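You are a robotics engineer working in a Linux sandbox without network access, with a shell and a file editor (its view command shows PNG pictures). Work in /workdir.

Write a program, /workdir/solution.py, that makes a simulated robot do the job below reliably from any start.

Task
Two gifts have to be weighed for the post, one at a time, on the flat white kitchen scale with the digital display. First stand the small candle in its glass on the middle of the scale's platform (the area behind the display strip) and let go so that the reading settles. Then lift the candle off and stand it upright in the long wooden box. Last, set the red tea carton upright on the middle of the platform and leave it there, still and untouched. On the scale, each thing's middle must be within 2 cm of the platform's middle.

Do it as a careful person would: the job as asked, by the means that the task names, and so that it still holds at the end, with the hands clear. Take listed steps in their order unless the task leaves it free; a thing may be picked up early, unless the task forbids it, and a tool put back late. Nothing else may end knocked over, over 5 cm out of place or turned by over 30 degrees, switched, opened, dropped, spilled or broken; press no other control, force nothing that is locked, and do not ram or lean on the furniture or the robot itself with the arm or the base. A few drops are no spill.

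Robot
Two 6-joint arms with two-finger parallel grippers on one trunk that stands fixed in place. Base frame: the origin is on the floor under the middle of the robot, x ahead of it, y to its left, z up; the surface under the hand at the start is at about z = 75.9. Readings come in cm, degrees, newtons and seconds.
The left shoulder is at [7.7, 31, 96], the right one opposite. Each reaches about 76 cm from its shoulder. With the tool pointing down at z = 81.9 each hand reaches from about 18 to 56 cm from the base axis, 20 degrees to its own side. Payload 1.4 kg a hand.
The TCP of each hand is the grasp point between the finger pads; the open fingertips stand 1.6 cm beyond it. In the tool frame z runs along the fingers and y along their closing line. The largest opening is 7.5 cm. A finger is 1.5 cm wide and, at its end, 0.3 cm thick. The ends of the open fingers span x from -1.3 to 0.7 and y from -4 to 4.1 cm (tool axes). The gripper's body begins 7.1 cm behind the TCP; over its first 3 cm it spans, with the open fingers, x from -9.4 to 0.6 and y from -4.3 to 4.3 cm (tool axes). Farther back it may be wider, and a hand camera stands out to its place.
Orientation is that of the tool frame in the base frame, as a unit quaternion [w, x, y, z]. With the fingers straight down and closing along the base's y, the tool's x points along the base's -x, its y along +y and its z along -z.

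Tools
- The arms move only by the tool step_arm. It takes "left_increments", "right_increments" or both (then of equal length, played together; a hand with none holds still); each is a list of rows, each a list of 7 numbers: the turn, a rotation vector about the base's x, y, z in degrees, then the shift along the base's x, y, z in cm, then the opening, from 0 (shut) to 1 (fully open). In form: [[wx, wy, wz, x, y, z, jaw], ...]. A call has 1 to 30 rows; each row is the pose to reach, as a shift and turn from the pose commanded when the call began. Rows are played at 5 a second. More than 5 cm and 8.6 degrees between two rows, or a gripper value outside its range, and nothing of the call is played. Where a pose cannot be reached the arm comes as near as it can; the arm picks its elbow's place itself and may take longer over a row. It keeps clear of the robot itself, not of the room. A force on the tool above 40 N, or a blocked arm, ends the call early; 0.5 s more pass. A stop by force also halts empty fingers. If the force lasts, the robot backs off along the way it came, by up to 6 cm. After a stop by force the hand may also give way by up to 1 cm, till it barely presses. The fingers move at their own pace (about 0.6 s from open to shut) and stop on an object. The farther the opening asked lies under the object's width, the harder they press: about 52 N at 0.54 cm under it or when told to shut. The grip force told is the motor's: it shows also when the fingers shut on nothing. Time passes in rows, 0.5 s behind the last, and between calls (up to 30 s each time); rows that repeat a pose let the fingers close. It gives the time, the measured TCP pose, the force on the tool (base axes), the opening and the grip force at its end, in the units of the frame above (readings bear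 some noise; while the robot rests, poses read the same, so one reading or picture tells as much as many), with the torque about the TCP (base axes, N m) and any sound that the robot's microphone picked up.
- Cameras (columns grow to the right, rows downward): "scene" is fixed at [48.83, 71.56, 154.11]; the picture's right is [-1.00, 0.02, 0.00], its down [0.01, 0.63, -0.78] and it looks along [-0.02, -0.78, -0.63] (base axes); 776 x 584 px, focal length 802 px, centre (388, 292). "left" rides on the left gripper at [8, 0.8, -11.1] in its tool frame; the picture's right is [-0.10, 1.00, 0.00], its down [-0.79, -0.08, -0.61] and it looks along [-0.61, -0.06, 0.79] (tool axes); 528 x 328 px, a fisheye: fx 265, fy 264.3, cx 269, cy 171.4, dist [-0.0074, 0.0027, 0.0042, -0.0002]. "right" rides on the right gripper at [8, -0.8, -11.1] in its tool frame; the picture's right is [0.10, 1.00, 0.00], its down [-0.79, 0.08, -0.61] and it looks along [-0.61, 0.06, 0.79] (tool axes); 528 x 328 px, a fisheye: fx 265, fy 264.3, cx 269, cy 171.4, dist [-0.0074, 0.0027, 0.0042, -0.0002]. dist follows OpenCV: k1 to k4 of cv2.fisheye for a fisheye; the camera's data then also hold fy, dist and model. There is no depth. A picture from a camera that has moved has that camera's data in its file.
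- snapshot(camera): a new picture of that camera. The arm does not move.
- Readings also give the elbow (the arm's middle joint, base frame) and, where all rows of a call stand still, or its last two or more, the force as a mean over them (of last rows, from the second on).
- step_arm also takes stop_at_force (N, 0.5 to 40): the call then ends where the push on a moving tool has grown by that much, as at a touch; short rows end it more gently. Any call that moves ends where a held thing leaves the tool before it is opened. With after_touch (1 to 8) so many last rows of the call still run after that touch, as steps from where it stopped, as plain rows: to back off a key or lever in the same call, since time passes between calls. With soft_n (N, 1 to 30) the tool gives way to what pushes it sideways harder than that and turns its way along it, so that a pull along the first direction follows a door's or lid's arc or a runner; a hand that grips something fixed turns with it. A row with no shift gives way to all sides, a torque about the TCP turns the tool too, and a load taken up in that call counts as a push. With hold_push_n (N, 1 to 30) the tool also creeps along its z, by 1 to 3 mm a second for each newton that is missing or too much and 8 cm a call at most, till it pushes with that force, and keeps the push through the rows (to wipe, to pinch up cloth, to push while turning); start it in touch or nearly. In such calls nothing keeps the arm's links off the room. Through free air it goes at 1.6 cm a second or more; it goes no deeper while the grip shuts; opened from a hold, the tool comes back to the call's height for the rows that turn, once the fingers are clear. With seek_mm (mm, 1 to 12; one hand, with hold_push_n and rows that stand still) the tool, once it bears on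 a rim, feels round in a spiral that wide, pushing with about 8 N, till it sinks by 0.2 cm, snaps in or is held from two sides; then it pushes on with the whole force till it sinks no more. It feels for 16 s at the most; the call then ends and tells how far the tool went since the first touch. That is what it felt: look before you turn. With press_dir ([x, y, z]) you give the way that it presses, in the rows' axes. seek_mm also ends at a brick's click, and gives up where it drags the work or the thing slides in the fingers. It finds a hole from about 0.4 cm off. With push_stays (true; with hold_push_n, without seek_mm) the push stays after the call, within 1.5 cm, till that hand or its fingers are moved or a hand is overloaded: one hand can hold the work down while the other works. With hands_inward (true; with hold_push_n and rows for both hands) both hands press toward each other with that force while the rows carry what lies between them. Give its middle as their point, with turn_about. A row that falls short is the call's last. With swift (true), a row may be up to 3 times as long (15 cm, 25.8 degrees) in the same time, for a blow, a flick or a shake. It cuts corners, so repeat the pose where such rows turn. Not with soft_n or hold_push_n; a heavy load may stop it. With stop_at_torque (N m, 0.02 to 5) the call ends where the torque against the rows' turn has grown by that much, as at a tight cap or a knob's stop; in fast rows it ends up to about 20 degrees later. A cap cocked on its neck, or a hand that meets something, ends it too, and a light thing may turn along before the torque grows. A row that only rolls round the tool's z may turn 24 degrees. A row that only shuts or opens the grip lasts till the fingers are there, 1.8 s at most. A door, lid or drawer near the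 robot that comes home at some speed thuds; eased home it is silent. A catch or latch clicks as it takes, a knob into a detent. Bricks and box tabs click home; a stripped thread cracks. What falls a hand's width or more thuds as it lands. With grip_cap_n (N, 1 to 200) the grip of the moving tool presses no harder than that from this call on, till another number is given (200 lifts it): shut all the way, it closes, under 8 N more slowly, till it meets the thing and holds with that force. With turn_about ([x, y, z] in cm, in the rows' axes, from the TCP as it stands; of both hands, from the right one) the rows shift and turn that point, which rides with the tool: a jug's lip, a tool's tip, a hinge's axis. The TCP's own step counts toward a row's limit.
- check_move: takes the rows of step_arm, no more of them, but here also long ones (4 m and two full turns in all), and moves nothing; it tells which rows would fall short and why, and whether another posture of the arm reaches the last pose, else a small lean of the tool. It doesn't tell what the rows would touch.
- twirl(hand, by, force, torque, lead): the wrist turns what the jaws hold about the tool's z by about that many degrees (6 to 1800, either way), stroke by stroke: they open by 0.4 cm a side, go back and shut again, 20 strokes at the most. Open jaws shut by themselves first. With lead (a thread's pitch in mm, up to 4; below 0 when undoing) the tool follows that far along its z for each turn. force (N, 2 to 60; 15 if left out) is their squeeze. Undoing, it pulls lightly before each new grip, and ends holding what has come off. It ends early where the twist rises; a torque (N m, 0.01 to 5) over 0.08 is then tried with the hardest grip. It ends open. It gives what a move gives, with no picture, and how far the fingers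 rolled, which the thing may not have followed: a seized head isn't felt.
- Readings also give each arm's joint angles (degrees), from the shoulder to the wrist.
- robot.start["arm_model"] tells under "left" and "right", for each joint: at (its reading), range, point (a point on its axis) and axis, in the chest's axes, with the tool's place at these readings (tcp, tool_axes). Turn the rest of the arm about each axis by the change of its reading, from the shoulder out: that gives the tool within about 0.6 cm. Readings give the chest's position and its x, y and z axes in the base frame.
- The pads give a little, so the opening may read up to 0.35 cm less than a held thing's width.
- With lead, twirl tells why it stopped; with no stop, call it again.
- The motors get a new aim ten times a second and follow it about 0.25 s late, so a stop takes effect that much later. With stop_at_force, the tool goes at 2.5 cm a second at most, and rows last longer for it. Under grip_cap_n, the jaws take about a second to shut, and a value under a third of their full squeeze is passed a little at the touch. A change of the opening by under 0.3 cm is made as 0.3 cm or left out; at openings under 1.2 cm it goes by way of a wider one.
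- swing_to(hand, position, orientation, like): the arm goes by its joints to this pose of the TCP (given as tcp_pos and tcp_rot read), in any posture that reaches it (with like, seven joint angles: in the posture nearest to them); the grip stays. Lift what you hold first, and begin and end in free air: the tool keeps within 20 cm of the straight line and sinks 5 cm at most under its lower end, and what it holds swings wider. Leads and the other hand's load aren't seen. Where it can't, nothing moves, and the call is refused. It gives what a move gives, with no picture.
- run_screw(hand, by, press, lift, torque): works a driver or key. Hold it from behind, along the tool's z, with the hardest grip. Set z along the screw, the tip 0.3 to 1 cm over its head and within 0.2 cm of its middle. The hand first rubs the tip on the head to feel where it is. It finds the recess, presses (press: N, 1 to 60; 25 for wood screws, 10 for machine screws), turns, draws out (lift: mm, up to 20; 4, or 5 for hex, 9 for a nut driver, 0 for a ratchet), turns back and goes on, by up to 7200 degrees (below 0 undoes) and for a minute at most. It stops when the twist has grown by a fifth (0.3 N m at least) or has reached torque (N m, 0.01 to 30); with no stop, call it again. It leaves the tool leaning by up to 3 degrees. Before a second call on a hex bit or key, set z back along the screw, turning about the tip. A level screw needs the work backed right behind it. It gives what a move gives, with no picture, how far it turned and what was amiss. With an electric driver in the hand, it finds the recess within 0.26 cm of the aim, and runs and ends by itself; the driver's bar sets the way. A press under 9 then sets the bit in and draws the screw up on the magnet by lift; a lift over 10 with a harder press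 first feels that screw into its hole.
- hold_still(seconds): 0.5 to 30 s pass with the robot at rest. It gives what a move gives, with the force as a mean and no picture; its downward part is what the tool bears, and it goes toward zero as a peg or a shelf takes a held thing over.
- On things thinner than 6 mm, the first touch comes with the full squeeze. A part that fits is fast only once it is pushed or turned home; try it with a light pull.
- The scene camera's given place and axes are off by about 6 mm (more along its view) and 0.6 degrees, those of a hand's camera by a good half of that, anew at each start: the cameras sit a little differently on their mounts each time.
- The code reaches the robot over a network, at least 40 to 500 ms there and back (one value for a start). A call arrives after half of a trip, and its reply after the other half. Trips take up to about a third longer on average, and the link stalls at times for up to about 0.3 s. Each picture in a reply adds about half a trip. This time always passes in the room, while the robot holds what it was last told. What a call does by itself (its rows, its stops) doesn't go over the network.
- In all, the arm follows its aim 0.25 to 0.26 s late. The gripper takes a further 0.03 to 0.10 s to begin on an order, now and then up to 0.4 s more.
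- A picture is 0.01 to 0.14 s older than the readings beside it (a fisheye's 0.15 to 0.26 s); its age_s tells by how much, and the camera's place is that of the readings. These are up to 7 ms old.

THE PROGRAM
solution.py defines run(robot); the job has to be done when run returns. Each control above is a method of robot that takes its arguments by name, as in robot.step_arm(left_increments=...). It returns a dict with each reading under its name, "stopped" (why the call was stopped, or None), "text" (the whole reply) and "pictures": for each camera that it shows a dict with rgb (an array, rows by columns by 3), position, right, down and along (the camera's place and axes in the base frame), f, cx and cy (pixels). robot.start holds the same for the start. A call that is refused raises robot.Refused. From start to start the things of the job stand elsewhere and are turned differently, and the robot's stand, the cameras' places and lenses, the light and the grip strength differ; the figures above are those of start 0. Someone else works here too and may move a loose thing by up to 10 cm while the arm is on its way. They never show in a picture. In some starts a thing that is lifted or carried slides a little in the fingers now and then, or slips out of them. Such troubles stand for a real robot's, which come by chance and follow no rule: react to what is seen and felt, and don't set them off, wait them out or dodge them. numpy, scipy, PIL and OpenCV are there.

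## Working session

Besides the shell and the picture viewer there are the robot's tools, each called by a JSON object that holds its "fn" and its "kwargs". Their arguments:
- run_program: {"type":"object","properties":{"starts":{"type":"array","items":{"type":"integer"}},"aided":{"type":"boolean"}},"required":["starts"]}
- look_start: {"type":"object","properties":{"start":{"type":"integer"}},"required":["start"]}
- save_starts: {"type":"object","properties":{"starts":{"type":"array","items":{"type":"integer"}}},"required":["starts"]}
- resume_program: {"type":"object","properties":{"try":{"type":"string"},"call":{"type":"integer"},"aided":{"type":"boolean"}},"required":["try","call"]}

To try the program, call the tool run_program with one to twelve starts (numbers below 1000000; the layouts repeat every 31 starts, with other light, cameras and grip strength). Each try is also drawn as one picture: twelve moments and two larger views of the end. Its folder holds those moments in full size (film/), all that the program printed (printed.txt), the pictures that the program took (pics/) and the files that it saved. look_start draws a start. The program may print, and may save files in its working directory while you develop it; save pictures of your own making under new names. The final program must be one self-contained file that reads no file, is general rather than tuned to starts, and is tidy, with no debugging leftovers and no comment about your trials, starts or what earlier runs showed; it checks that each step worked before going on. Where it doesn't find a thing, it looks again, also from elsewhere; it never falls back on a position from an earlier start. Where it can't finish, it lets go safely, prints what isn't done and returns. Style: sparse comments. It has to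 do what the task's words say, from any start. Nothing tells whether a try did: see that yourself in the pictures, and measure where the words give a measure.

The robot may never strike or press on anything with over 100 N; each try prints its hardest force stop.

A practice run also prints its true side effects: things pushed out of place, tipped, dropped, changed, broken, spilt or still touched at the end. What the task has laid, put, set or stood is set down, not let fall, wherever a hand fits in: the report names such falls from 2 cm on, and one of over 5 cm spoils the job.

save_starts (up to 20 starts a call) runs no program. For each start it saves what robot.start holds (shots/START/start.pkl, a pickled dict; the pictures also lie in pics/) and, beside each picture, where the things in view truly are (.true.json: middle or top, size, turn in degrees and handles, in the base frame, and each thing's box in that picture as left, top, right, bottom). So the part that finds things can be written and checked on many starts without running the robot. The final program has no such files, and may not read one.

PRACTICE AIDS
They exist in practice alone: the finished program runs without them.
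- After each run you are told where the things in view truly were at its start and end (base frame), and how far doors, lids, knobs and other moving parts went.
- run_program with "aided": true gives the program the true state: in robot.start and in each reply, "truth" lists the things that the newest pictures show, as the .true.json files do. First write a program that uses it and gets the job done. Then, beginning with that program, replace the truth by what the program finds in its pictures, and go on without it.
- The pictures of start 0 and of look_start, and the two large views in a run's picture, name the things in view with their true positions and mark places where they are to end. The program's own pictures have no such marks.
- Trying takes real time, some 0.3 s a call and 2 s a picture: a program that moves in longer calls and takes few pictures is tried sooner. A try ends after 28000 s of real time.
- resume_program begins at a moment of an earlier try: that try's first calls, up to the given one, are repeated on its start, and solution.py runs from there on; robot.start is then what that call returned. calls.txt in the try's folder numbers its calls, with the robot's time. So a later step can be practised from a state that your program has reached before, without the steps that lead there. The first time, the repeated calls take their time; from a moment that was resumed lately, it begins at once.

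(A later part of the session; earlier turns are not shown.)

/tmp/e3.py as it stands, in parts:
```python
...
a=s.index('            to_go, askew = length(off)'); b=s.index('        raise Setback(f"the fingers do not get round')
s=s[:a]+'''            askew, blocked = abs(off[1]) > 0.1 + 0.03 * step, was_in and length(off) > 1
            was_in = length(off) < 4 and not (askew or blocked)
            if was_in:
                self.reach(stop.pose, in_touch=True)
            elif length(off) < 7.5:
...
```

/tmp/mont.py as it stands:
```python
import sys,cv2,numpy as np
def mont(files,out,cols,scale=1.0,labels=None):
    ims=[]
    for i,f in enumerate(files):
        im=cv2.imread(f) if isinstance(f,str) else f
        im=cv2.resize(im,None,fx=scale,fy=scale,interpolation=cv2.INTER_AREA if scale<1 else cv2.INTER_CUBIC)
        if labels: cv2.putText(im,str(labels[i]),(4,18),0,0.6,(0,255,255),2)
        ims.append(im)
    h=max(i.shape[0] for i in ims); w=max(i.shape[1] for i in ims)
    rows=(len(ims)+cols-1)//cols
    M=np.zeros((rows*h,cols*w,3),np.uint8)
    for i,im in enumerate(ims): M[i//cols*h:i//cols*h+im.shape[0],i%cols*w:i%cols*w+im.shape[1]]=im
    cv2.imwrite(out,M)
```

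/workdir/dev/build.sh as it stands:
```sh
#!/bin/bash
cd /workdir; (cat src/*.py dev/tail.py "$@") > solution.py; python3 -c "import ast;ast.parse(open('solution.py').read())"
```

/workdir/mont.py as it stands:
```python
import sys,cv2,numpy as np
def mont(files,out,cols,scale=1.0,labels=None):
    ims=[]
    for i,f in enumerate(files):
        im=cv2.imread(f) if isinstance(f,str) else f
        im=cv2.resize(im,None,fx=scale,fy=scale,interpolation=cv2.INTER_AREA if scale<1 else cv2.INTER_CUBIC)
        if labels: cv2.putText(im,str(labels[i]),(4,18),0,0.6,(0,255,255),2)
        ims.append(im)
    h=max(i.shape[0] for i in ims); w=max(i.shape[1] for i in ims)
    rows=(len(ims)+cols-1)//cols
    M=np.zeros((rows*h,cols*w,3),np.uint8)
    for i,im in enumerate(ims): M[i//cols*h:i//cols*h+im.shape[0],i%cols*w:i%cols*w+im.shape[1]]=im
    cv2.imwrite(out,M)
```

{"fn": "run_program", "kwargs": {"starts": [536,537,538,539,540,541,542,543,544,545,546,547]}}

```text
start 536: the program ran to its end; ended at 281 s after 130 calls; force stops 0; side effects: none; picture: runs/038_start536/film.png
truly, at the start (base frame, cm): jar candle middle [71.2, -16.8, 80.1], turned 135.0 degrees; kitchen scale pan top [57.1, 2.3, 77.8], turned -135.0 degrees; peg box top [70.6, 31.7, 76.7], turned -110.0 degrees; tea box middle [41.0, -9.9, 79.9], turned 135.0 degrees; kitchen scale tare button middle [45.9, 5.7, 77.9], slid to -0.0 (shut 0.0, open 0.2); kitchen scale middle [55.9, 3.5, 76.9], turned -135.0 degrees; peg box middle [70.6, 31.7, 80.5], turned -110.0 degrees; table pepper shaker middle [60.0, -21.8, 81.0], turned 135.0 degrees; table salt shaker middle [63.3, -26.5, 81.0], turned 135.0 degrees
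truly, at the end (base frame, cm): jar candle middle [70.1, 29.2, 80.0], turned 119.0 degrees; peg box top [70.6, 31.8, 76.7], turned -110.0 degrees; tea box middle [57.3, 2.1, 81.7], turned -179.0 degrees
truly, parts that move: kitchen scale tare button slides from 0 (shut) to 2 (open) mm: -0 at the start, -0 to -0 on the way, -0 at the end; table lamp switch turns from 0 (shut) to 50 (open) degrees: 50 at the start, 50 to 50 on the way, 50 at the end
Setback: stopped in row 6 (left hand): the held thing left the tool; the commanded pose is now the measured one
Setback: stopped in row 8 (left hand): the held thing left the tool; the commanded pose is now the measured one

start 537: the program ran to its end; ended at 210 s after 91 calls; force stops 0; side effects: none; picture: runs/038_start537/film.png
truly, at the start (base frame, cm): jar candle middle [71.2, -16.8, 80.1], turned 135.0 degrees; kitchen scale pan top [57.1, 2.3, 77.8], turned -135.0 degrees; peg box top [72.0, 27.2, 76.7], turned 39.0 degrees; tea box middle [41.0, -9.9, 79.9], turned 135.0 degrees; kitchen scale tare button middle [45.9, 5.7, 77.9], slid to -0.0 (shut 0.0, open 0.2); kitchen scale middle [55.9, 3.5, 76.9], turned -135.0 degrees; table salt shaker middle [63.3, -26.5, 81.0], turned 135.0 degrees; table pepper shaker middle [60.0, -21.8, 81.0], turned 135.0 degrees
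truly, at the end (base frame, cm): jar candle middle [70.2, 25.3, 80.0], turned 156.0 degrees; tea box middle [56.9, 2.4, 81.7], turned -179.0 degrees
truly, parts that move: kitchen scale tare button slides from 0 (shut) to 2 (open) mm: -0 at the start, -0 to -0 on the way, -0 at the end; table lamp switch turns from 0 (shut) to 50 (open) degrees: 50 at the start, 50 to 50 on the way, 50 at the end

start 538: the program ran to its end; ended at 301 s after 122 calls; force stops 0; side effects: none; picture: runs/038_start538/film.png
truly, at the start (base frame, cm): jar candle middle [73.3, 7.6, 80.1], turned -135.0 degrees; kitchen scale pan top [54.3, -6.5, 77.8], turned -45.0 degrees; peg box top [30.4, 1.8, 76.7], turned 47.0 degrees; tea box middle [66.5, -22.6, 79.9], turned -135.0 degrees; kitchen scale tare button middle [50.8, -17.7, 77.9], slid to -0.0 (shut 0.0, open 0.2); peg box middle [30.4, 1.8, 80.5], turned 47.0 degrees; kitchen scale middle [53.0, -7.8, 76.9], turned -45.0 degrees
truly, at the end (base frame, cm): jar candle middle [30.7, 1.6, 80.0], turned 159.0 degrees; kitchen scale pan top [54.3, -6.5, 77.8], turned -45.0 degrees; peg box top [30.4, 1.8, 76.7], turned 47.0 degrees; tea box middle [54.2, -6.3, 81.7], turned 176.0 degrees
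truly, parts that move: kitchen scale tare button slides from 0 (shut) to 2 (open) mm: -0 at the start, -0 to -0 on the way, -0 at the end; table lamp switch turns from 0 (shut) to 50 (open) degrees: 50 at the start, 50 to 50 on the way, 50 at the end
Setback: something has been moved
Setback: no arm can take the candle to the scale

start 539: the program ran to its end; ended at 220 s after 98 calls; force stops 0; side effects: none; picture: runs/038_start539/film.png
truly, at the start (base frame, cm): jar candle middle [71.2, -16.8, 80.1], turned 135.0 degrees; kitchen scale pan top [57.1, 2.3, 77.8], turned -135.0 degrees; peg box top [70.9, 31.4, 76.7], turned -97.0 degrees; tea box middle [41.0, -9.9, 79.9], turned 135.0 degrees; kitchen scale tare button middle [45.9, 5.7, 77.9], slid to -0.0 (shut 0.0, open 0.2); kitchen scale middle [55.9, 3.5, 76.9], turned -135.0 degrees; table salt shaker middle [63.3, -26.5, 81.0], turned 135.0 degrees; table pepper shaker middle [60.0, -21.8, 81.0], turned 135.0 degrees; battery table lamp middle [72.8, -29.7, 89.8], turned 135.0 degrees
truly, at the end (base frame, cm): jar candle middle [72.1, 34.6, 80.0], turned 168.0 degrees; kitchen scale pan top [57.1, 2.3, 77.8], turned -135.0 degrees; peg box top [70.9, 31.4, 76.7], turned -97.0 degrees; tea box middle [57.3, 2.3, 81.7], turned -178.0 degrees
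truly, parts that move: kitchen scale tare button slides from 0 (shut) to 2 (open) mm: -0 at the start, -0 to -0 on the way, -0 at the end; table lamp switch turns from 0 (shut) to 50 (open) degrees: 50 at the start, 50 to 50 on the way, 50 at the end
Setback: something has been moved

start 540: the program ran to its end; ended at 279 s after 110 calls; force stops 0; side effects: none; picture: runs/038_start540/film.png
truly, at the start (base frame, cm): jar candle middle [73.3, 7.6, 80.1], turned -135.0 degrees; kitchen scale pan top [54.3, -6.5, 77.8], turned -45.0 degrees; peg box top [32.0, 5.2, 76.7], turned 134.0 degrees; tea box middle [66.5, -22.6, 79.9], turned -135.0 degrees; peg box middle [32.0, 5.2, 80.5], turned 134.0 degrees; kitchen scale tare button middle [50.8, -17.7, 77.9], slid to -0.0 (shut 0.0, open 0.2); kitchen scale middle [53.0, -7.8, 76.9], turned -45.0 degrees
truly, at the end (base frame, cm): jar candle middle [31.6, 4.9, 80.0], turned 176.0 degrees; kitchen scale pan top [54.3, -6.5, 77.8], turned -45.0 degrees; tea box middle [54.4, -6.4, 81.7], turned -94.0 degrees
truly, parts that move: kitchen scale tare button slides from 0 (shut) to 2 (open) mm: -0 at the start, -0 to -0 on the way, -0 at the end; table lamp switch turns from 0 (shut) to 50 (open) degrees: 50 at the start, 50 to 50 on the way, 50 at the end
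Setback: stopped in row 7 (right hand): the held thing left the tool; the commanded pose is now the measured one

start 541: the program ran to its end; ended at 224 s after 96 calls; force stops 0; side effects: none; picture: runs/038_start541/film.png
truly, at the start (base frame, cm): jar candle middle [71.2, -16.8, 80.1], turned 135.0 degrees; kitchen scale pan top [57.1, 2.3, 77.8], turned -135.0 degrees; peg box top [68.8, 32.9, 76.7], turned -146.0 degrees; tea box middle [41.0, -9.9, 79.9], turned 135.0 degrees; kitchen scale tare button middle [45.9, 5.7, 77.9], slid to -0.0 (shut 0.0, open 0.2); kitchen scale middle [55.9, 3.5, 76.9], turned -135.0 degrees; table salt shaker middle [63.3, -26.5, 81.0], turned 135.0 degrees; table pepper shaker middle [60.0, -21.8, 81.0], turned 135.0 degrees
truly, at the end (base frame, cm): jar candle middle [66.4, 31.2, 80.0], turned 124.0 degrees; peg box top [68.8, 32.9, 76.7], turned -146.0 degrees; tea box middle [57.0, 2.3, 81.7], turned -179.0 degrees
truly, parts that move: kitchen scale tare button slides from 0 (shut) to 2 (open) mm: -0 at the start, -0 to -0 on the way, -0 at the end; table lamp switch turns from 0 (shut) to 50 (open) degrees: 50 at the start, 50 to 50 on the way, 50 at the end

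start 542: the program ran to its end; ended at 220 s after 92 calls; force stops 0; side effects: none; picture: runs/038_start542/film.png
truly, at the start (base frame, cm): jar candle middle [73.3, 7.6, 80.1], turned -135.0 degrees; kitchen scale pan top [54.3, -6.5, 77.8], turned -45.0 degrees; peg box top [32.1, 7.4, 76.7], turned 180.0 degrees; tea box middle [66.5, -22.6, 79.9], turned -135.0 degrees; peg box middle [32.1, 7.4, 80.5], turned 180.0 degrees; kitchen scale tare button middle [50.8, -17.7, 77.9], slid to -0.0 (shut 0.0, open 0.2); kitchen scale middle [53.0, -7.8, 76.9], turned -45.0 degrees
truly, at the end (base frame, cm): jar candle middle [32.0, 7.4, 80.0], turned -87.0 degrees; kitchen scale pan top [54.3, -6.5, 77.8], turned -45.0 degrees; tea box middle [54.7, -6.3, 81.7], turned 175.0 degrees
truly, parts that move: kitchen scale tare button slides from 0 (shut) to 2 (open) mm: -0 at the start, -0 to -0 on the way, -0 at the end; table lamp switch turns from 0 (shut) to 50 (open) degrees: 50 at the start, 50 to 50 on the way, 50 at the end

start 543: the program ran to its end; ended at 341 s after 131 calls; force stops 0; side effects: none; picture: runs/038_start543/film.png
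truly, at the start (base frame, cm): jar candle middle [71.2, -16.8, 80.1], turned 135.0 degrees; kitchen scale pan top [57.1, 2.3, 77.8], turned -135.0 degrees; peg box top [72.9, 30.1, 76.7], turned 62.0 degrees; tea box middle [41.0, -9.9, 79.9], turned 135.0 degrees; kitchen scale tare button middle [45.9, 5.7, 77.9], slid to -0.0 (shut 0.0, open 0.2); table pepper shaker middle [60.0, -21.8, 81.0], turned 135.0 degrees; table salt shaker middle [63.3, -26.5, 81.0], turned 135.0 degrees; kitchen scale middle [55.9, 3.5, 76.9], turned -135.0 degrees; battery table lamp middle [72.8, -29.7, 89.8], turned 135.0 degrees; oval tray middle [74.2, -22.6, 76.4], turned -175.0 degrees; table lamp switch middle [74.7, -27.8, 79.3], turned to 50.0 degrees (shut 0.0, open 50.0)
truly, at the end (base frame, cm): jar candle middle [73.0, 30.1, 80.0], turned 160.0 degrees; kitchen scale pan top [57.1, 2.3, 77.8], turned -135.0 degrees; peg box top [72.9, 30.1, 76.7], turned 62.0 degrees; tea box middle [57.3, 2.2, 81.7], turned -178.0 degrees
truly, parts that move: kitchen scale tare button slides from 0 (shut) to 2 (open) mm: -0 at the start, -0 to -0 on the way, -0 at the end; table lamp switch turns from 0 (shut) to 50 (open) degrees: 50 at the start, 50 to 50 on the way, 50 at the end
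Setback: stopped in row 16 (left hand): the held thing left the tool; the commanded pose is now the measured one
Setback: there is no room to set the carton down

start 544: the program ran to its end; ended at 483 s after 174 calls; force stops 0; side effects: none; picture: runs/038_start544/film.png
truly, at the start (base frame, cm): jar candle middle [71.2, -16.8, 80.1], turned 135.0 degrees; kitchen scale pan top [57.1, 2.3, 77.8], turned -135.0 degrees; peg box top [70.6, 30.8, 76.7], turned 45.0 degrees; tea box middle [41.0, -9.9, 79.9], turned 135.0 degrees; kitchen scale tare button middle [45.9, 5.7, 77.9], slid to -0.0 (shut 0.0, open 0.2); kitchen scale middle [55.9, 3.5, 76.9], turned -135.0 degrees; peg box middle [70.6, 30.8, 80.5], turned 45.0 degrees; table pepper shaker middle [60.0, -21.8, 81.0], turned 135.0 degrees; table salt shaker middle [63.3, -26.5, 81.0], turned 135.0 degrees
truly, at the end (base frame, cm): jar candle middle [68.4, 29.1, 80.0], turned 130.0 degrees; kitchen scale pan top [57.1, 2.3, 77.8], turned -135.0 degrees; tea box middle [57.2, 2.2, 81.7], turned -177.0 degrees
truly, parts that move: kitchen scale tare button slides from 0 (shut) to 2 (open) mm: -0 at the start, -0 to -0 on the way, -0 at the end; table lamp switch turns from 0 (shut) to 50 (open) degrees: 50 at the start, 50 to 50 on the way, 50 at the end
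Setback: no arm can take the candle to the scale
Setback: stopped in row 6 (left hand): the held thing left the tool; the commanded pose is now the measured one
Setback: stopped in row 6 (left hand): the held thing left the tool; the commanded pose is now the measured one
Setback: stopped in row 11 (left hand): the held thing left the tool; the commanded pose is now the measured one

start 545: the program ran to its end; ended at 220 s after 95 calls; force stops 0; side effects: none; picture: runs/038_start545/film.png
truly, at the start (base frame, cm): jar candle middle [71.2, -16.8, 80.1], turned 135.0 degrees; kitchen scale pan top [57.1, 2.3, 77.8], turned -135.0 degrees; tea box middle [41.0, -9.9, 79.9], turned 135.0 degrees; kitchen scale tare button middle [45.9, 5.7, 77.9], slid to -0.0 (shut 0.0, open 0.2); kitchen scale middle [55.9, 3.5, 76.9], turned -135.0 degrees; table salt shaker middle [63.3, -26.5, 81.0], turned 135.0 degrees; table pepper shaker middle [60.0, -21.8, 81.0], turned 135.0 degrees
truly, at the end (base frame, cm): jar candle middle [70.6, 28.5, 80.0], turned 153.0 degrees; kitchen scale pan top [57.1, 2.3, 77.8], turned -135.0 degrees; tea box middle [56.7, 2.5, 81.7], turned 180.0 degrees
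truly, parts that move: kitchen scale tare button slides from 0 (shut) to 2 (open) mm: -0 at the start, -0 to -0 on the way, -0 at the end; table lamp switch turns from 0 (shut) to 50 (open) degrees: 50 at the start, 50 to 50 on the way, 50 at the end

start 546: the program ran to its end; ended at 289 s after 140 calls; force stops 0; side effects: none; picture: runs/038_start546/film.png
truly, at the start (base frame, cm): jar candle middle [73.3, 7.6, 80.1], turned -135.0 degrees; kitchen scale pan top [54.3, -6.5, 77.8], turned -45.0 degrees; peg box top [29.8, 1.9, 76.7], turned -128.0 degrees; tea box middle [66.5, -22.6, 79.9], turned -135.0 degrees; kitchen scale tare button middle [50.8, -17.7, 77.9], slid to -0.0 (shut 0.0, open 0.2); peg box middle [29.8, 1.9, 80.5], turned -128.0 degrees; kitchen scale middle [53.0, -7.8, 76.9], turned -45.0 degrees
truly, at the end (base frame, cm): jar candle middle [31.4, 4.5, 80.0], turned 165.0 degrees; tea box middle [54.5, -6.4, 81.7], turned 177.0 degrees
truly, parts that move: kitchen scale tare button slides from 0 (shut) to 2 (open) mm: -0 at the start, -0 to -0 on the way, -0 at the end; table lamp switch turns from 0 (shut) to 50 (open) degrees: 50 at the start, 50 to 50 on the way, 50 at the end
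Setback: stopped in row 6 (left hand): the held thing left the tool; the commanded pose is now the measured one
Setback: stopped in row 6 (left hand): the held thing left the tool; the commanded pose is now the measured one
Setback: something has been moved

start 547: the program ran to its end; ended at 269 s after 111 calls; force stops 0; side effects: none; picture: runs/038_start547/film.png
truly, at the start (base frame, cm): jar candle middle [73.3, 7.6, 80.1], turned -135.0 degrees; kitchen scale pan top [54.3, -6.5, 77.8], turned -45.0 degrees; peg box top [30.0, 10.8, 76.7], turned 127.0 degrees; tea box middle [66.5, -22.6, 79.9], turned -135.0 degrees; peg box middle [30.0, 10.8, 80.5], turned 127.0 degrees; kitchen scale tare button middle [50.8, -17.7, 77.9], slid to -0.0 (shut 0.0, open 0.2); kitchen scale middle [53.0, -7.8, 76.9], turned -45.0 degrees; wad of napkins middle [72.7, 19.2, 83.6], turned -95.0 degrees; wad of napkins middle [74.4, 18.6, 84.0], turned -95.0 degrees; napkin holder middle [73.5, 19.1, 81.8], turned -95.0 degrees
truly, at the end (base frame, cm): jar candle middle [29.7, 10.6, 80.0], turned 172.0 degrees; kitchen scale pan top [54.3, -6.5, 77.8], turned -45.0 degrees; tea box middle [54.1, -6.5, 81.7], turned 176.0 degrees
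truly, parts that move: kitchen scale tare button slides from 0 (shut) to 2 (open) mm: -0 at the start, -0 to -0 on the way, -0 at the end; table lamp switch turns from 0 (shut) to 50 (open) degrees: 50 at the start, 50 to 50 on the way, 50 at the end
Setback: stopped in row 16 (right hand): the held thing left the tool; the commanded pose is now the measured one
```

```bash
cd /workdir && cmp solution.py /tmp/final_038.py && python3 dev/weighed.py runs/038_start*; for s in 536 544 546; do echo "== $s"; cat runs/038_start$s/printed.txt | cut -c1-100; done
```

```text
runs/038_start536  candle 0.4 cm  carton 0.3 cm
runs/038_start537  candle 0.1 cm  carton 0.3 cm
runs/038_start538  candle 0.2 cm  carton 0.3 cm
runs/038_start539  candle 0.3 cm  carton 0.3 cm
runs/038_start540  candle 0.2 cm  carton 0.5 cm
runs/038_start541  candle 0.1 cm  carton 1.0 cm
runs/038_start542  candle 0.3 cm  carton 0.7 cm
runs/038_start543  candle 0.2 cm  carton 0.8 cm
runs/038_start544  candle 0.5 cm  carton 0.4 cm
runs/038_start545  candle 0.1 cm  carton 0.6 cm
runs/038_start546  candle 0.1 cm  carton 0.3 cm
runs/038_start547  candle 0.5 cm  carton 0.5 cm
== 536
Setback: stopped in row 6 (left hand): the held thing left the tool; the commanded pose is now the m
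Setback: stopped in row 8 (left hand): the held thing left the tool; the commanded pose is now the m
== 544
Setback: no arm can take the candle to the scale
Setback: stopped in row 6 (left hand): the held thing left the tool; the commanded pose is now the m
Setback: stopped in row 6 (left hand): the held thing left the tool; the commanded pose is now the m
Setback: stopped in row 11 (left hand): the held thing left the tool; the commanded pose is now the 
== 546
Setback: stopped in row 6 (left hand): the held thing left the tool; the commanded pose is now the m
Setback: stopped in row 6 (left hand): the held thing left the tool; the commanded pose is now the m
Setback: something has been moved
```

View /workdir/runs/038_start544/film.png

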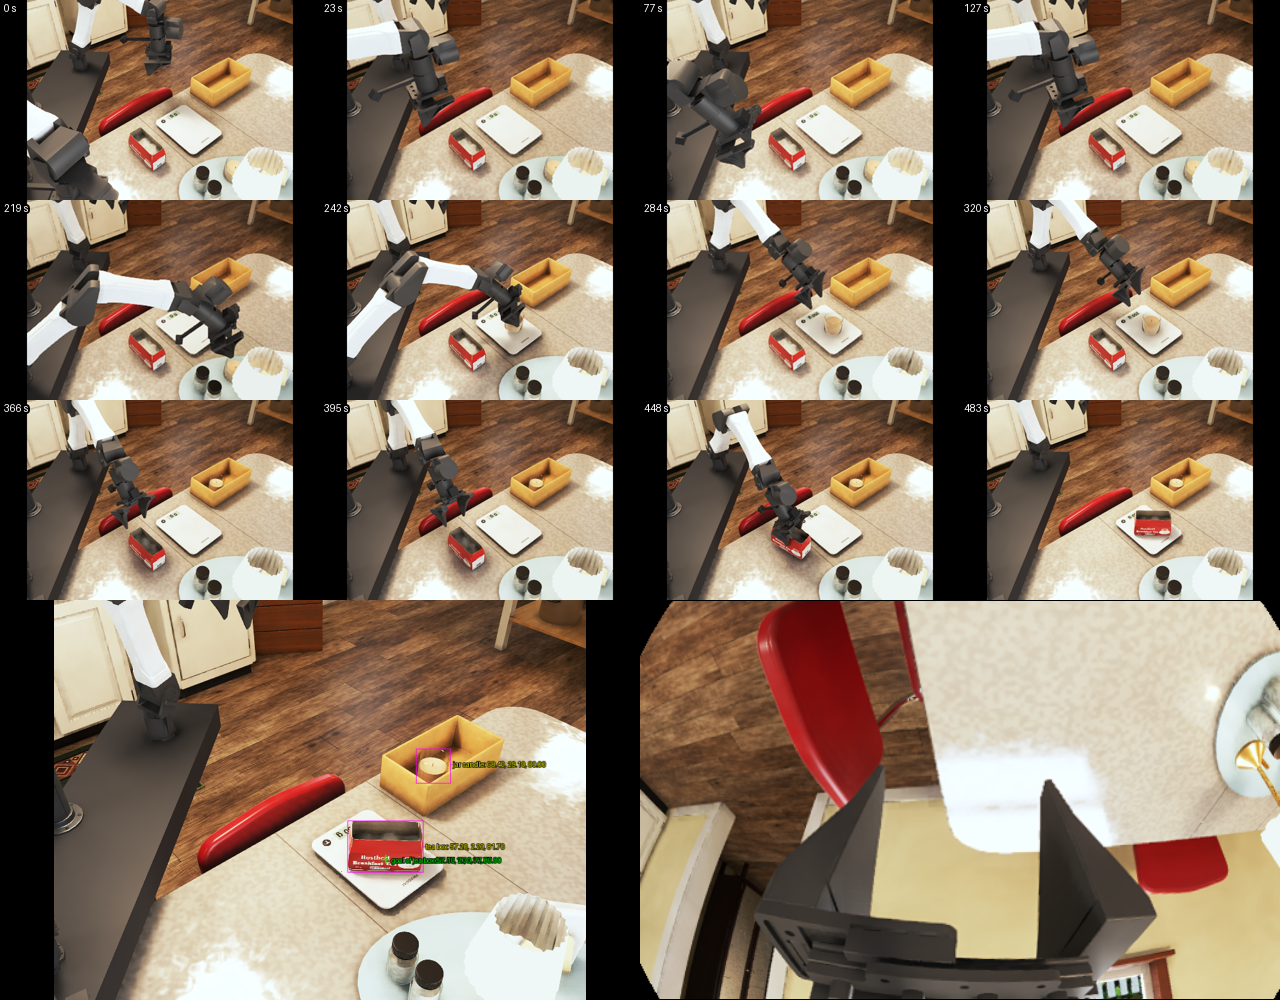

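```bash
cd /workdir && cp -r src /tmp/src_038 && dev/build.sh && echo built
```

```text
built
```

{"fn": "run_program", "kwargs": {"starts": [544,538,543], "aided": true}}

```text
start 544: the program ran to its end; ended at 167 s after 51 calls; force stops 0; side effects: none; picture: runs/039_start544/film.png
truly, at the start (base frame, cm): jar candle middle [71.2, -16.8, 80.1], turned 135.0 degrees; kitchen scale pan top [57.1, 2.3, 77.8], turned -135.0 degrees; peg box top [70.6, 30.8, 76.7], turned 45.0 degrees; tea box middle [41.0, -9.9, 79.9], turned 135.0 degrees; kitchen scale tare button middle [45.9, 5.7, 77.9], slid to -0.0 (shut 0.0, open 0.2); kitchen scale middle [55.9, 3.5, 76.9], turned -135.0 degrees; peg box middle [70.6, 30.8, 80.5], turned 45.0 degrees; table pepper shaker middle [60.0, -21.8, 81.0], turned 135.0 degrees; table salt shaker middle [63.3, -26.5, 81.0], turned 135.0 degrees
truly, at the end (base frame, cm): jar candle middle [71.2, -16.7, 80.1], turned 135.0 degrees; kitchen scale pan top [57.1, 2.3, 77.8], turned -135.0 degrees; peg box top [70.6, 30.8, 76.7], turned 45.0 degrees; tea box middle [41.0, -9.9, 79.9], turned 135.0 degrees
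truly, parts that move: kitchen scale tare button slides from 0 (shut) to 2 (open) mm: -0 at the start, -0 to -0 on the way, -0 at the end; table lamp switch turns from 0 (shut) to 50 (open) degrees: 50 at the start, 50 to 50 on the way, 50 at the end
Setback: there is no free way for the arm
Setback: there is no room to set the candle down
Setback: there is no room to set the candle down
Giving up: there is no room to set the candle down
Not done: the candle on the scale
Not done: the candle in the box
Not done: the carton on the scale
calls 52 cpu 128

start 538: the program ran to its end; ended at 146 s after 41 calls; force stops 0; side effects: jar candle was dragged, not carried; picture: runs/039_start538/film.png
truly, at the start (base frame, cm): jar candle middle [73.3, 7.6, 80.1], turned -135.0 degrees; kitchen scale pan top [54.3, -6.5, 77.8], turned -45.0 degrees; peg box top [30.4, 1.8, 76.7], turned 47.0 degrees; tea box middle [66.5, -22.6, 79.9], turned -135.0 degrees; kitchen scale tare button middle [50.8, -17.7, 77.9], slid to -0.0 (shut 0.0, open 0.2); peg box middle [30.4, 1.8, 80.5], turned 47.0 degrees; kitchen scale middle [53.0, -7.8, 76.9], turned -45.0 degrees
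truly, at the end (base frame, cm): jar candle middle [79.1, 5.1, 80.1], turned -134.0 degrees; kitchen scale pan top [54.3, -6.5, 77.8], turned -45.0 degrees; peg box top [30.4, 1.8, 76.7], turned 47.0 degrees; tea box middle [66.5, -22.6, 79.9], turned -135.0 degrees
truly, parts that move: kitchen scale tare button slides from 0 (shut) to 2 (open) mm: -0 at the start, -0 to -0 on the way, -0 at the end; table lamp switch turns from 0 (shut) to 50 (open) degrees: 50 at the start, 50 to 50 on the way, 50 at the end
Setback: something has been moved
Setback: no arm can take the candle to the scale
Setback: no arm can take the candle to the scale
Setback: no arm can take the candle to the scale
Giving up: no arm can take the candle to the scale
Not done: the candle on the scale
Not done: the candle in the box
Not done: the carton on the scale
calls 42 cpu 131

start 543: the program ran to its end; ended at 271 s after 110 calls; force stops 0; side effects: none; picture: runs/039_start543/film.png
truly, at the start (base frame, cm): jar candle middle [71.2, -16.8, 80.1], turned 135.0 degrees; kitchen scale pan top [57.1, 2.3, 77.8], turned -135.0 degrees; peg box top [72.9, 30.1, 76.7], turned 62.0 degrees; tea box middle [41.0, -9.9, 79.9], turned 135.0 degrees; kitchen scale tare button middle [45.9, 5.7, 77.9], slid to -0.0 (shut 0.0, open 0.2); table pepper shaker middle [60.0, -21.8, 81.0], turned 135.0 degrees; table salt shaker middle [63.3, -26.5, 81.0], turned 135.0 degrees; kitchen scale middle [55.9, 3.5, 76.9], turned -135.0 degrees; battery table lamp middle [72.8, -29.7, 89.8], turned 135.0 degrees; oval tray middle [74.2, -22.6, 76.4], turned -175.0 degrees; table lamp switch middle [74.7, -27.8, 79.3], turned to 50.0 degrees (shut 0.0, open 50.0)
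truly, at the end (base frame, cm): jar candle middle [71.4, 27.5, 80.0], turned 146.0 degrees; kitchen scale pan top [57.1, 2.3, 77.8], turned -135.0 degrees; peg box top [72.9, 30.1, 76.7], turned 62.0 degrees; tea box middle [57.3, 2.3, 81.7], turned -179.0 degrees
truly, parts that move: kitchen scale tare button slides from 0 (shut) to 2 (open) mm: -0 at the start, -0 to -0 on the way, -0 at the end; table lamp switch turns from 0 (shut) to 50 (open) degrees: 50 at the start, 50 to 50 on the way, 50 at the end
Setback: stopped in row 6 (left hand): the held thing left the tool; the commanded pose is now the measured one
calls 111 cpu 106
```

```bash
cd /workdir && grep -v "follow\|routes\|^\[.*\]     " runs/039_start544/dev.txt | cut -c1-200 | head -70
```

```text
[13 t31] find scale in ['scene'] [  0.6   55.15   3.45 224.23] [ 0.44 55.15  3.45 45.8 ] [ 0.22 50.12  8.18 45.8 ]
[13 t31] find box in ['scene'] [ 0.35 69.55 30.53 45.8 ] [ 0.35 69.4  30.53 45.8 ] [ 0.34 69.47 30.52 46.85]
[13 t31] find carton in ['scene'] [  0.44  40.6  -10.28 135.8 ] [  0.42  40.52  -9.98 135.77] [  0.26  40.98 -11.02 136.83]
[13 t31] find tray in ['scene'] [  0.13  73.68 -22.88   3.15] [  0.06  73.6  -25.88 164.75] [  0.05  84.85 -24.6   91.58]
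[13 t31] find scale in ['scene', 'left', 'left', 'right', 'right'] [  2.42  56.27   3.9  224.23] [  2.09  55.97   3.97 224.2 ] [ 1.62 56.27  4.12 44.2 ]
[13 t31] find box in ['scene', 'left', 'left', 'right', 'right'] [ 1.2  71.72 31.05 44.2 ] [ 1.16 71.65 30.98 43.17] [ 1.13 72.03 31.2  44.2 ]
[13 t31] find carton in ['scene', 'left', 'left', 'right', 'right'] [  1.48  41.12  -9.22 134.23] [  1.35  41.35  -9.52 134.23] [  0.79  40.38  -8.48 132.62]
[13 t31] find tray in ['scene', 'left', 'left', 'right', 'right'] [  1.04  74.28 -22.5    4.2 ] [  0.84  73.97 -22.2    8.45] [  0.33  76.45 -45.38   9.98]
[13 t31] find lamp in ['scene', 'left', 'left', 'right', 'right'] [  1.07  72.84 -29.3    0.  ] [  1.06  72.88 -29.38   0.  ] [  0.8   72.39 -29.14   0.  ]
[13 t31] find shaker in ['scene', 'left', 'left', 'right', 'right'] [  2.05  63.36 -26.1    0.  ] [  2.05  63.36 -26.14   0.  ] [  2.04  63.32 -26.06   0.  ]
[13 t31] find second shaker in ['scene', 'left', 'left', 'right', 'right'] [  1.83  60.08 -21.22   0.  ] [  1.8   60.08 -21.3    0.  ] [  1.02  59.6  -21.22   0.  ]
[13 t31] find napkins in ['scene', 'left', 'left', 'right', 'right'] [  0.14  78.03 -24.9   70.02] [  0.14  62.73 -12.68  21.55] [  0.11  56.8  -15.75  29.98]
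[13 t31] find candle in ['scene', 'left', 'left', 'right', 'right'] [  1.23  71.28 -16.48   0.  ] [  1.22  71.32 -16.44   0.  ] [  1.21  71.32 -16.4    0.  ]
[13 t31]  view 0 scene scale:0.81/1.0 box:0.71/1.0 carton:0.75/1.0 tray:0.80/0.3 lamp:0.63/0.5 shaker:0.88/1.0 second:0.88/1.0 candle:0.69/0.5
[13 t31]  view 1 left scale:0.78/0.9 box:0.66/1.0 carton:0.69/0.5 tray:0.71/0.4 lamp:0.81/0.4 second:0.54/0.7 candle:0.67/1.0
[13 t31]  view 2 left scale:0.77/1.0 box:0.66/1.0 carton:0.70/1.0 tray:0.43/0.8 lamp:0.80/0.6 shaker:0.78/0.4 second:0.52/1.0 candle:0.68/1.0
[13 t31]  view 3 right scale:0.77/0.8 box:0.56/0.1 carton:0.65/1.0 tray:0.74/0.5 lamp:0.80/0.6 shaker:0.88/1.0 second:0.87/0.4
[13 t31]  view 4 right scale:0.78/1.0 box:0.71/0.6 carton:0.68/1.0 tray:0.69/0.9 lamp:0.70/0.8 shaker:0.89/1.0 second:0.88/1.0 candle:0.74/0.7
[23 t81] find scale in ['scene'] [  0.6   56.27   3.83 224.23] [ 0.44 56.27  3.83 44.2 ] [ 0.22 51.33  8.78 45.8 ]
[23 t81] find box in ['scene'] [ 0.36 71.65 30.98 43.17] [ 0.36 71.5  31.27 44.2 ] [ 0.18 72.03 32.03 44.22]
[23 t81] find carton in ['scene'] [  0.44  41.35  -9.38 134.23] [  0.42  41.35  -9.52 134.2 ] [  0.2   40.67  -8.48 133.15]
[23 t81] find tray in ['scene'] [  0.14  74.28 -22.5    3.15] [  0.05  84.85 -24.83  90.02] [  0.04  84.18 -24.3   81.55]
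[23 t81] find scale in ['scene', 'left', 'left', 'right', 'right', 'left', 'left', 'right', 'right'] [  4.23  56.12   3.23 224.2 ] [ 2.96 56.05  3.38 44.2 ] [  1.27  56.27   6.9  314.23]
[23 t81] find box in ['scene', 'left', 'left', 'right', 'right', 'left', 'left', 'right', 'right'] [ 2.52 71.72 30.38 44.2 ] [ 2.48 71.58 30.52 44.2 ] [ 1.98 70.97 30.38 42.65]
[23 t81] find carton in ['scene', 'left', 'left', 'right', 'right', 'left', 'left', 'right', 'right'] [  2.77  40.9   -9.9  134.23] [  2.74  40.97  -9.98 134.2 ] [  1.25  41.95 -11.02 132.62]
[23 t81] find tray in ['scene', 'left', 'left', 'right', 'right', 'left', 'left', 'right', 'right'] [  1.78  73.9  -23.17   4.2 ] [  0.6   75.33 -46.5   13.15] [  0.56  75.77 -49.12  33.17]
[23 t81] find lamp in ['scene', 'left', 'left', 'right', 'right', 'left', 'left', 'right', 'right'] [  2.29  72.3  -30.17   0.  ] [  2.28  72.38 -30.09   0.  ] [  2.28  72.38 -30.09   0.  ]
[23 t81] find shaker in ['scene', 'left', 'left', 'right', 'right', 'left', 'left', 'right', 'right'] [  3.52  62.9  -26.85   0.  ] [  3.5   62.9  -26.89   0.  ] [  3.45  62.98 -26.85   0.  ]
[23 t81] find second shaker in ['scene', 'left', 'left', 'right', 'right', 'left', 'left', 'right', 'right'] [  3.35  59.62 -22.01   0.  ] [  3.32  59.7  -22.09   0.  ] [  3.24  59.78 -22.05   0.  ]
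[23 t81] find napkins in ['scene', 'left', 'left', 'right', 'right', 'left', 'left', 'right', 'right'] [  0.3   56.43 -16.5   28.95] [  0.24  63.18 -13.5   11.57] [  0.16  54.25 -21.3   68.45]
[23 t81] find candle in ['scene', 'left', 'left', 'right', 'right', 'left', 'left', 'right', 'right'] [  2.    71.28 -17.32   0.  ] [  2.    71.28 -17.32   0.  ] [  1.87  70.88 -17.16   0.  ]
[23 t81]  view 5 scene scale:0.79/0.9 box:0.71/1.0 carton:0.75/1.0 tray:0.80/0.1 lamp:0.63/0.4 shaker:0.88/1.0 second:0.88/1.0 candle:0.69/0.4
[23 t81]  view 6 left scale:0.78/0.9 box:0.66/1.0 carton:0.70/0.5 tray:0.74/0.3 napkin:0.42/0.5 candle:0.67/1.0
[23 t81]  view 7 left scale:0.77/1.0 box:0.66/1.0 carton:0.70/1.0 tray:0.45/0.6 lamp:0.79/0.3 napkin:0.46/0.8 candle:0.67/0.9
[23 t81]  view 8 right scale:0.77/0.9 box:0.56/0.1 carton:0.65/0.9 tray:0.74/0.4 lamp:0.76/0.6 shaker:0.88/1.0 second:0.87/0.4
[23 t81]  view 9 right scale:0.78/1.0 box:0.71/0.5 carton:0.68/1.0 tray:0.68/0.6 lamp:0.73/0.8 shaker:0.89/1.0 second:0.88/0.8 napkin:0.35/0.9
[23 t81]  view 10 left scale:0.72/0.8 box:0.66/0.8 carton:0.71/1.0 lamp:0.83/0.6 candle:0.67/1.0
[23 t81]  view 11 left scale:0.80/1.0 box:0.66/1.0 carton:0.67/0.5 tray:0.47/0.6 lamp:0.81/0.5 napkin:0.40/0.9 candle:0.69/1.0
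[23 t81]  view 12 right scale:0.68/0.8 box:0.72/1.0 carton:0.74/1.0 tray:0.76/0.3 lamp:0.40/0.4 shaker:0.90/1.0 second:0.88/1.0 candle:0.60/0.7
[23 t81]  view 13 right scale:0.71/0.8 box:0.69/1.0 carton:0.73/1.0 tray:0.65/0.6 lamp:0.71/0.8 shaker:0.89/1.0 second:0.86/1.0 napkin:0.38/0.7 candle:0.75/0.2
[23 t81] plan candle (np.float64(17.35409361573084), Grasp(side='right', yaw=np.float64(-34.085447279524374), pitch=60, hold=(5.2, 0), slope=65))
[26 t117]  view 14 right tray:0.51/0.4 lamp:0.60/0.4 napkin:0.49/0.1 candle:0.69/0.2
[26 t117]  view 15 scene scale:0.81/0.4 box:0.69/0.5 carton:0.74/1.0 tray:0.80/0.1 lamp:0.70/0.4 shaker:0.87/1.0 second:0.88/1.0 candle:0.59/0.5
[26 t117] off [6.81 0.09 8.75]
[28 t122]  view 16 right tray:0.58/0.2 lamp:0.71/0.1 napkin:0.53/0.1 candle:0.72/0.7
[28 t122] off [ 3.82 -0.42  5.06]
[32 t127]  view 17 right tray:0.60/0.3 candle:0.71/1.0
[32 t127] off [ 1.8  -0.05  2.42]
[34 t130]  view 18 right tray:0.55/0.3 lamp:0.59/0.1 candle:0.59/1.0
[34 t130] off [ 0.4  -0.01  0.22]
[38 t135]  view 19 right tray:0.60/0.3 lamp:0.76/0.2 candle:0.66/0.9
[38 t135]  view 20 scene scale:0.91/0.1 box:0.73/0.7 carton:0.71/0.7 lamp:0.68/0.3 shaker:0.87/1.0 second:0.88/1.0 candle:0.63/0.1
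[38 t135] AGAIN there is no free way for the arm
[40 t135]  view 21 right tray:0.62/0.3 lamp:0.77/0.2 candle:0.58/1.0
[40 t135]  view 22 scene scale:0.91/0.1 box:0.73/0.7 carton:0.71/0.7 lamp:0.69/0.3 shaker:0.87/1.0 second:0.88/1.0 candle:0.64/0.1
[40 t135] AGAIN there is no room to set the candle down
[42 t135]  view 23 right tray:0.60/0.3 lamp:0.76/0.1 candle:0.62/0.9
[42 t135]  view 24 scene scale:0.91/0.1 box:0.73/0.7 carton:0.71/0.7 lamp:0.69/0.3 shaker:0.87/1.0 second:0.88/1.0 candle:0.62/0.1
[42 t135] AGAIN there is no room to set the candle down
[44 t148] down 0.5 [-0.18 -0.27 -0.3 ]
[45 t150] down 1.1 [-0.1   0.01 -0.31]
```

```bash
cd /workdir && grep -E "plan|AGAIN|MOVED|candle true|in \['scene', " runs/039_start538/dev.txt | sed "s/in \['scene'.*'right'\]//" | cut -c1-150 | head -50
```

```text
[13 t27] find scale  [  1.87  52.52  -7.5  314.2 ] [  1.36  52.52  -7.72 134.2 ] [  1.34  52.75  -8.02 313.15]
[13 t27] find box  [ 1.66 29.95  2.33 45.8 ] [ 1.66 30.02  2.47 45.8 ] [ 0.86 28.75  1.27 45.78]
[13 t27] find carton  [  1.49  65.72 -22.5   44.2 ] [  1.39  66.03 -22.43  44.2 ] [  0.88  64.97 -22.8   43.15]
[13 t27] find tray  [ 0.69 78.78 10.72 94.22] [ 0.36 78.78 12.75 83.15] [  0.34  79.3    8.03 108.45]
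[13 t27] find lamp  [ 0.42 85.02  8.8   0.  ] [ 0.42 85.02  8.84  0.  ] [ 0.42 85.02  8.76  0.  ]
[13 t27] find shaker  [ 1.2  77.78 -3.6   0.  ] [ 1.16 77.73 -3.4   0.  ] [ 0.69 82.5  -0.32  0.  ]
[13 t27] find second shaker  [ 0.69 82.5  -0.32  0.  ] [ 0.69 82.46 -0.28  0.  ] [ 0.16 74.18 29.65  0.  ]
[13 t27] find napkins  [ 0.77 73.23 19.12 82.65] [ 0.74 73.3  19.2  84.22] [ 0.51 72.1  19.12 71.55]
[13 t27] find candle  [ 1.38 72.76  7.72  0.  ] [ 1.38 72.72  7.68  0.  ] [ 1.36 72.88  7.8   0.  ]
[13 t27]     candle true [73.3  7.6 80.1] tilt 0 err [-0.43  0.07  0.  ] yaw 0.0 
[13 t27] plan candle (np.float64(6.798603102397696), Grasp(side='left', yaw=np.float64(4.037876032866617), pitch=65, hold=(5.2, 0.6), slope=40))
[16 t63] MOVED candle [-0.21 72.42  7.97  0.  ] [ 0.63 78.67  5.15  0.  ]
[16 t63]     candle true [79.1  5.1 80.1] tilt 0 err [-0.33  0.02  0.  ] yaw 0.0 
[16 t63] AGAIN something has been moved
[18 t63]     candle true [79.1  5.1 80.1] tilt 0 err [-0.31 -0.    0.01] yaw 0.0 
[18 t63] plan candle (inf, None)
[18 t63] AGAIN no arm can take the candle to the scale
[30 t94] find scale  [  1.71  52.67  -7.72 314.2 ] [  1.42  52.75  -8.02 313.15] [  1.4   52.52  -8.02 314.2 ]
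[30 t94] find box  [ 1.69 30.02  2.25 45.8 ] [ 1.67 29.88  2.1  45.8 ] [ 1.35 30.02  2.25 48.45]
[30 t94] find carton  [  1.48  65.88 -22.5   44.2 ] [  1.45  66.03 -22.43  44.2 ] [  0.76  64.97 -23.17  43.15]
[30 t94] find tray  [ 0.61 78.78 10.72 94.2 ] [ 0.33 79.   12.52 83.15] [  0.29  79.68   6.98 112.65]
[30 t94] find lamp  [ 0.3  85.82  9.17  0.  ] [ 0.29 85.73  9.24  0.  ] [ 0.24 86.5   9.4   0.  ]
[30 t94] find shaker  [ 1.23 77.86 -3.68  0.  ] [ 1.15 77.69 -3.6   0.  ] [ 1.07 77.86 -3.4   0.  ]
[30 t94] find second shaker  [ 0.66 82.58 -0.36  0.  ] [ 0.65 82.5  -0.44  0.  ] [ 0.16 74.78 30.05  0.  ]
[30 t94] find napkins  [ 0.69 73.   19.12 85.8 ] [ 0.54 73.75 19.43 95.25] [ 0.5  72.18 19.12 71.55]
[30 t94] find candle  [ 0.98 78.68  5.12  0.  ] [ 0.96 78.72  5.16  0.  ] [ 0.96 78.72  5.08  0.  ]
[30 t94]     candle true [79.1  5.1 80.1] tilt 0 err [-0.44  0.02  0.  ] yaw 0.0 
[30 t94] plan candle (inf, None)
[30 t94] AGAIN no arm can take the candle to the scale
[41 t146] find scale  [  1.79  52.52  -7.5  314.2 ] [  1.3   52.52  -8.02 314.2 ] [  1.29  52.53  -8.02 313.15]
[41 t146] find box  [ 1.64 29.95  2.33 45.8 ] [ 1.58 30.02  2.47 45.8 ] [ 1.33 30.03  2.25 48.45]
[41 t146] find carton  [  1.47  65.72 -22.5   44.2 ] [  1.36  66.03 -22.43  43.15] [  0.88  64.97 -22.8   41.58]
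[41 t146] find tray  [ 0.66 78.78 10.72 94.22] [ 0.32 78.78 12.52 83.15] [  0.31  79.3    8.03 108.45]
[41 t146] find lamp  [ 0.28 85.86  9.12  0.  ] [ 0.23 86.5   9.4   0.  ] [ 0.21 85.14  8.69  0.  ]
[41 t146] find shaker  [ 1.29 77.78 -3.68  0.  ] [ 1.23 77.69 -3.6   0.  ] [ 1.13 77.73 -3.4   0.  ]
[41 t146] find second shaker  [ 0.66 82.46 -0.28  0.  ] [ 0.66 82.5  -0.44  0.  ] [ 0.01 93.98 -1.28  0.  ]
[41 t146] find napkins  [ 0.72 73.   19.12 85.8 ] [ 0.55 72.18 19.12 71.55] [  0.33  74.05  19.5  108.45]
[41 t146] find candle  [ 1.03 78.6   5.08  0.  ] [ 1.03 78.56  5.12  0.  ] [ 1.01 78.6   5.16  0.  ]
[41 t146]     candle true [79.1  5.1 80.1] tilt 0 err [-0.48  0.01  0.  ] yaw 0.0 
[41 t146] plan candle (inf, None)
[41 t146] AGAIN no arm can take the candle to the scale
```

```bash
cd /workdir && python3 - <<'E'
from mont import mont
import glob
r='runs/039_start544/'
mont([r+'v05.jpg',r+'v07.jpg',r+'v09.jpg',r+'v13.jpg'],'/tmp/a.png',2,0.9)
fs=sorted(glob.glob('runs/038_start538/pics/*.png')); print([f.split('/')[-1][:-4] for f in fs][:36])
E
cat runs/038_start538/calls.txt | awk '{printf "%s:%s ",$1,substr($4,1,4)}' | cut -c1-700
```

```text
['000_left', '000_right', '000_scene', '004_scene', '006_left', '009_left', '013_right', '015_right', '020_left', '021_scene', '023_left', '024_left', '025_scene', '027_left', '028_scene', '031_scene', '033_left', '036_left', '040_right', '042_right', '047_left', '048_scene', '051_left', '057_left', '059_left', '061_left', '065_left', '066_scene', '068_left', '069_scene', '076_left', '077_scene', '081_right', '083_right', '084_scene', '087_left']
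1:step 2:step 3:snap 4:step 5:snap 6:step 7:snap 8:step 9:step 10:snap 11:step 12:snap 13:step 14:step 15:snap 16:snap 17:step 18:snap 19:snap 20:snap 21:step 22:snap 23:snap 24:step 25:snap 26:step 27:snap 28:step 29:snap 30:step 31:step 32:snap 33:step 34:snap 35:step 36:step 37:snap 38:snap 39:step 40:step 41:snap 42:step 43:step 44:step 45:step 46:snap 47:step 48:snap 49:step 50:snap 51:step 52:step 53:snap 54:snap 55:step 56:snap 57:snap 58:step 59:step 60:step 61:step 62:step 63:snap 64:snap 65:step 66:hold 67:snap 68:hold 69:snap 70:snap 71:step 72:snap 73:snap 74:step 75:snap 76:step 77:snap 78:step 79:snap 80:step 81:step 82:snap 83:snap 84:step 85:snap 86:snap 87:step 88:step 89:st
```

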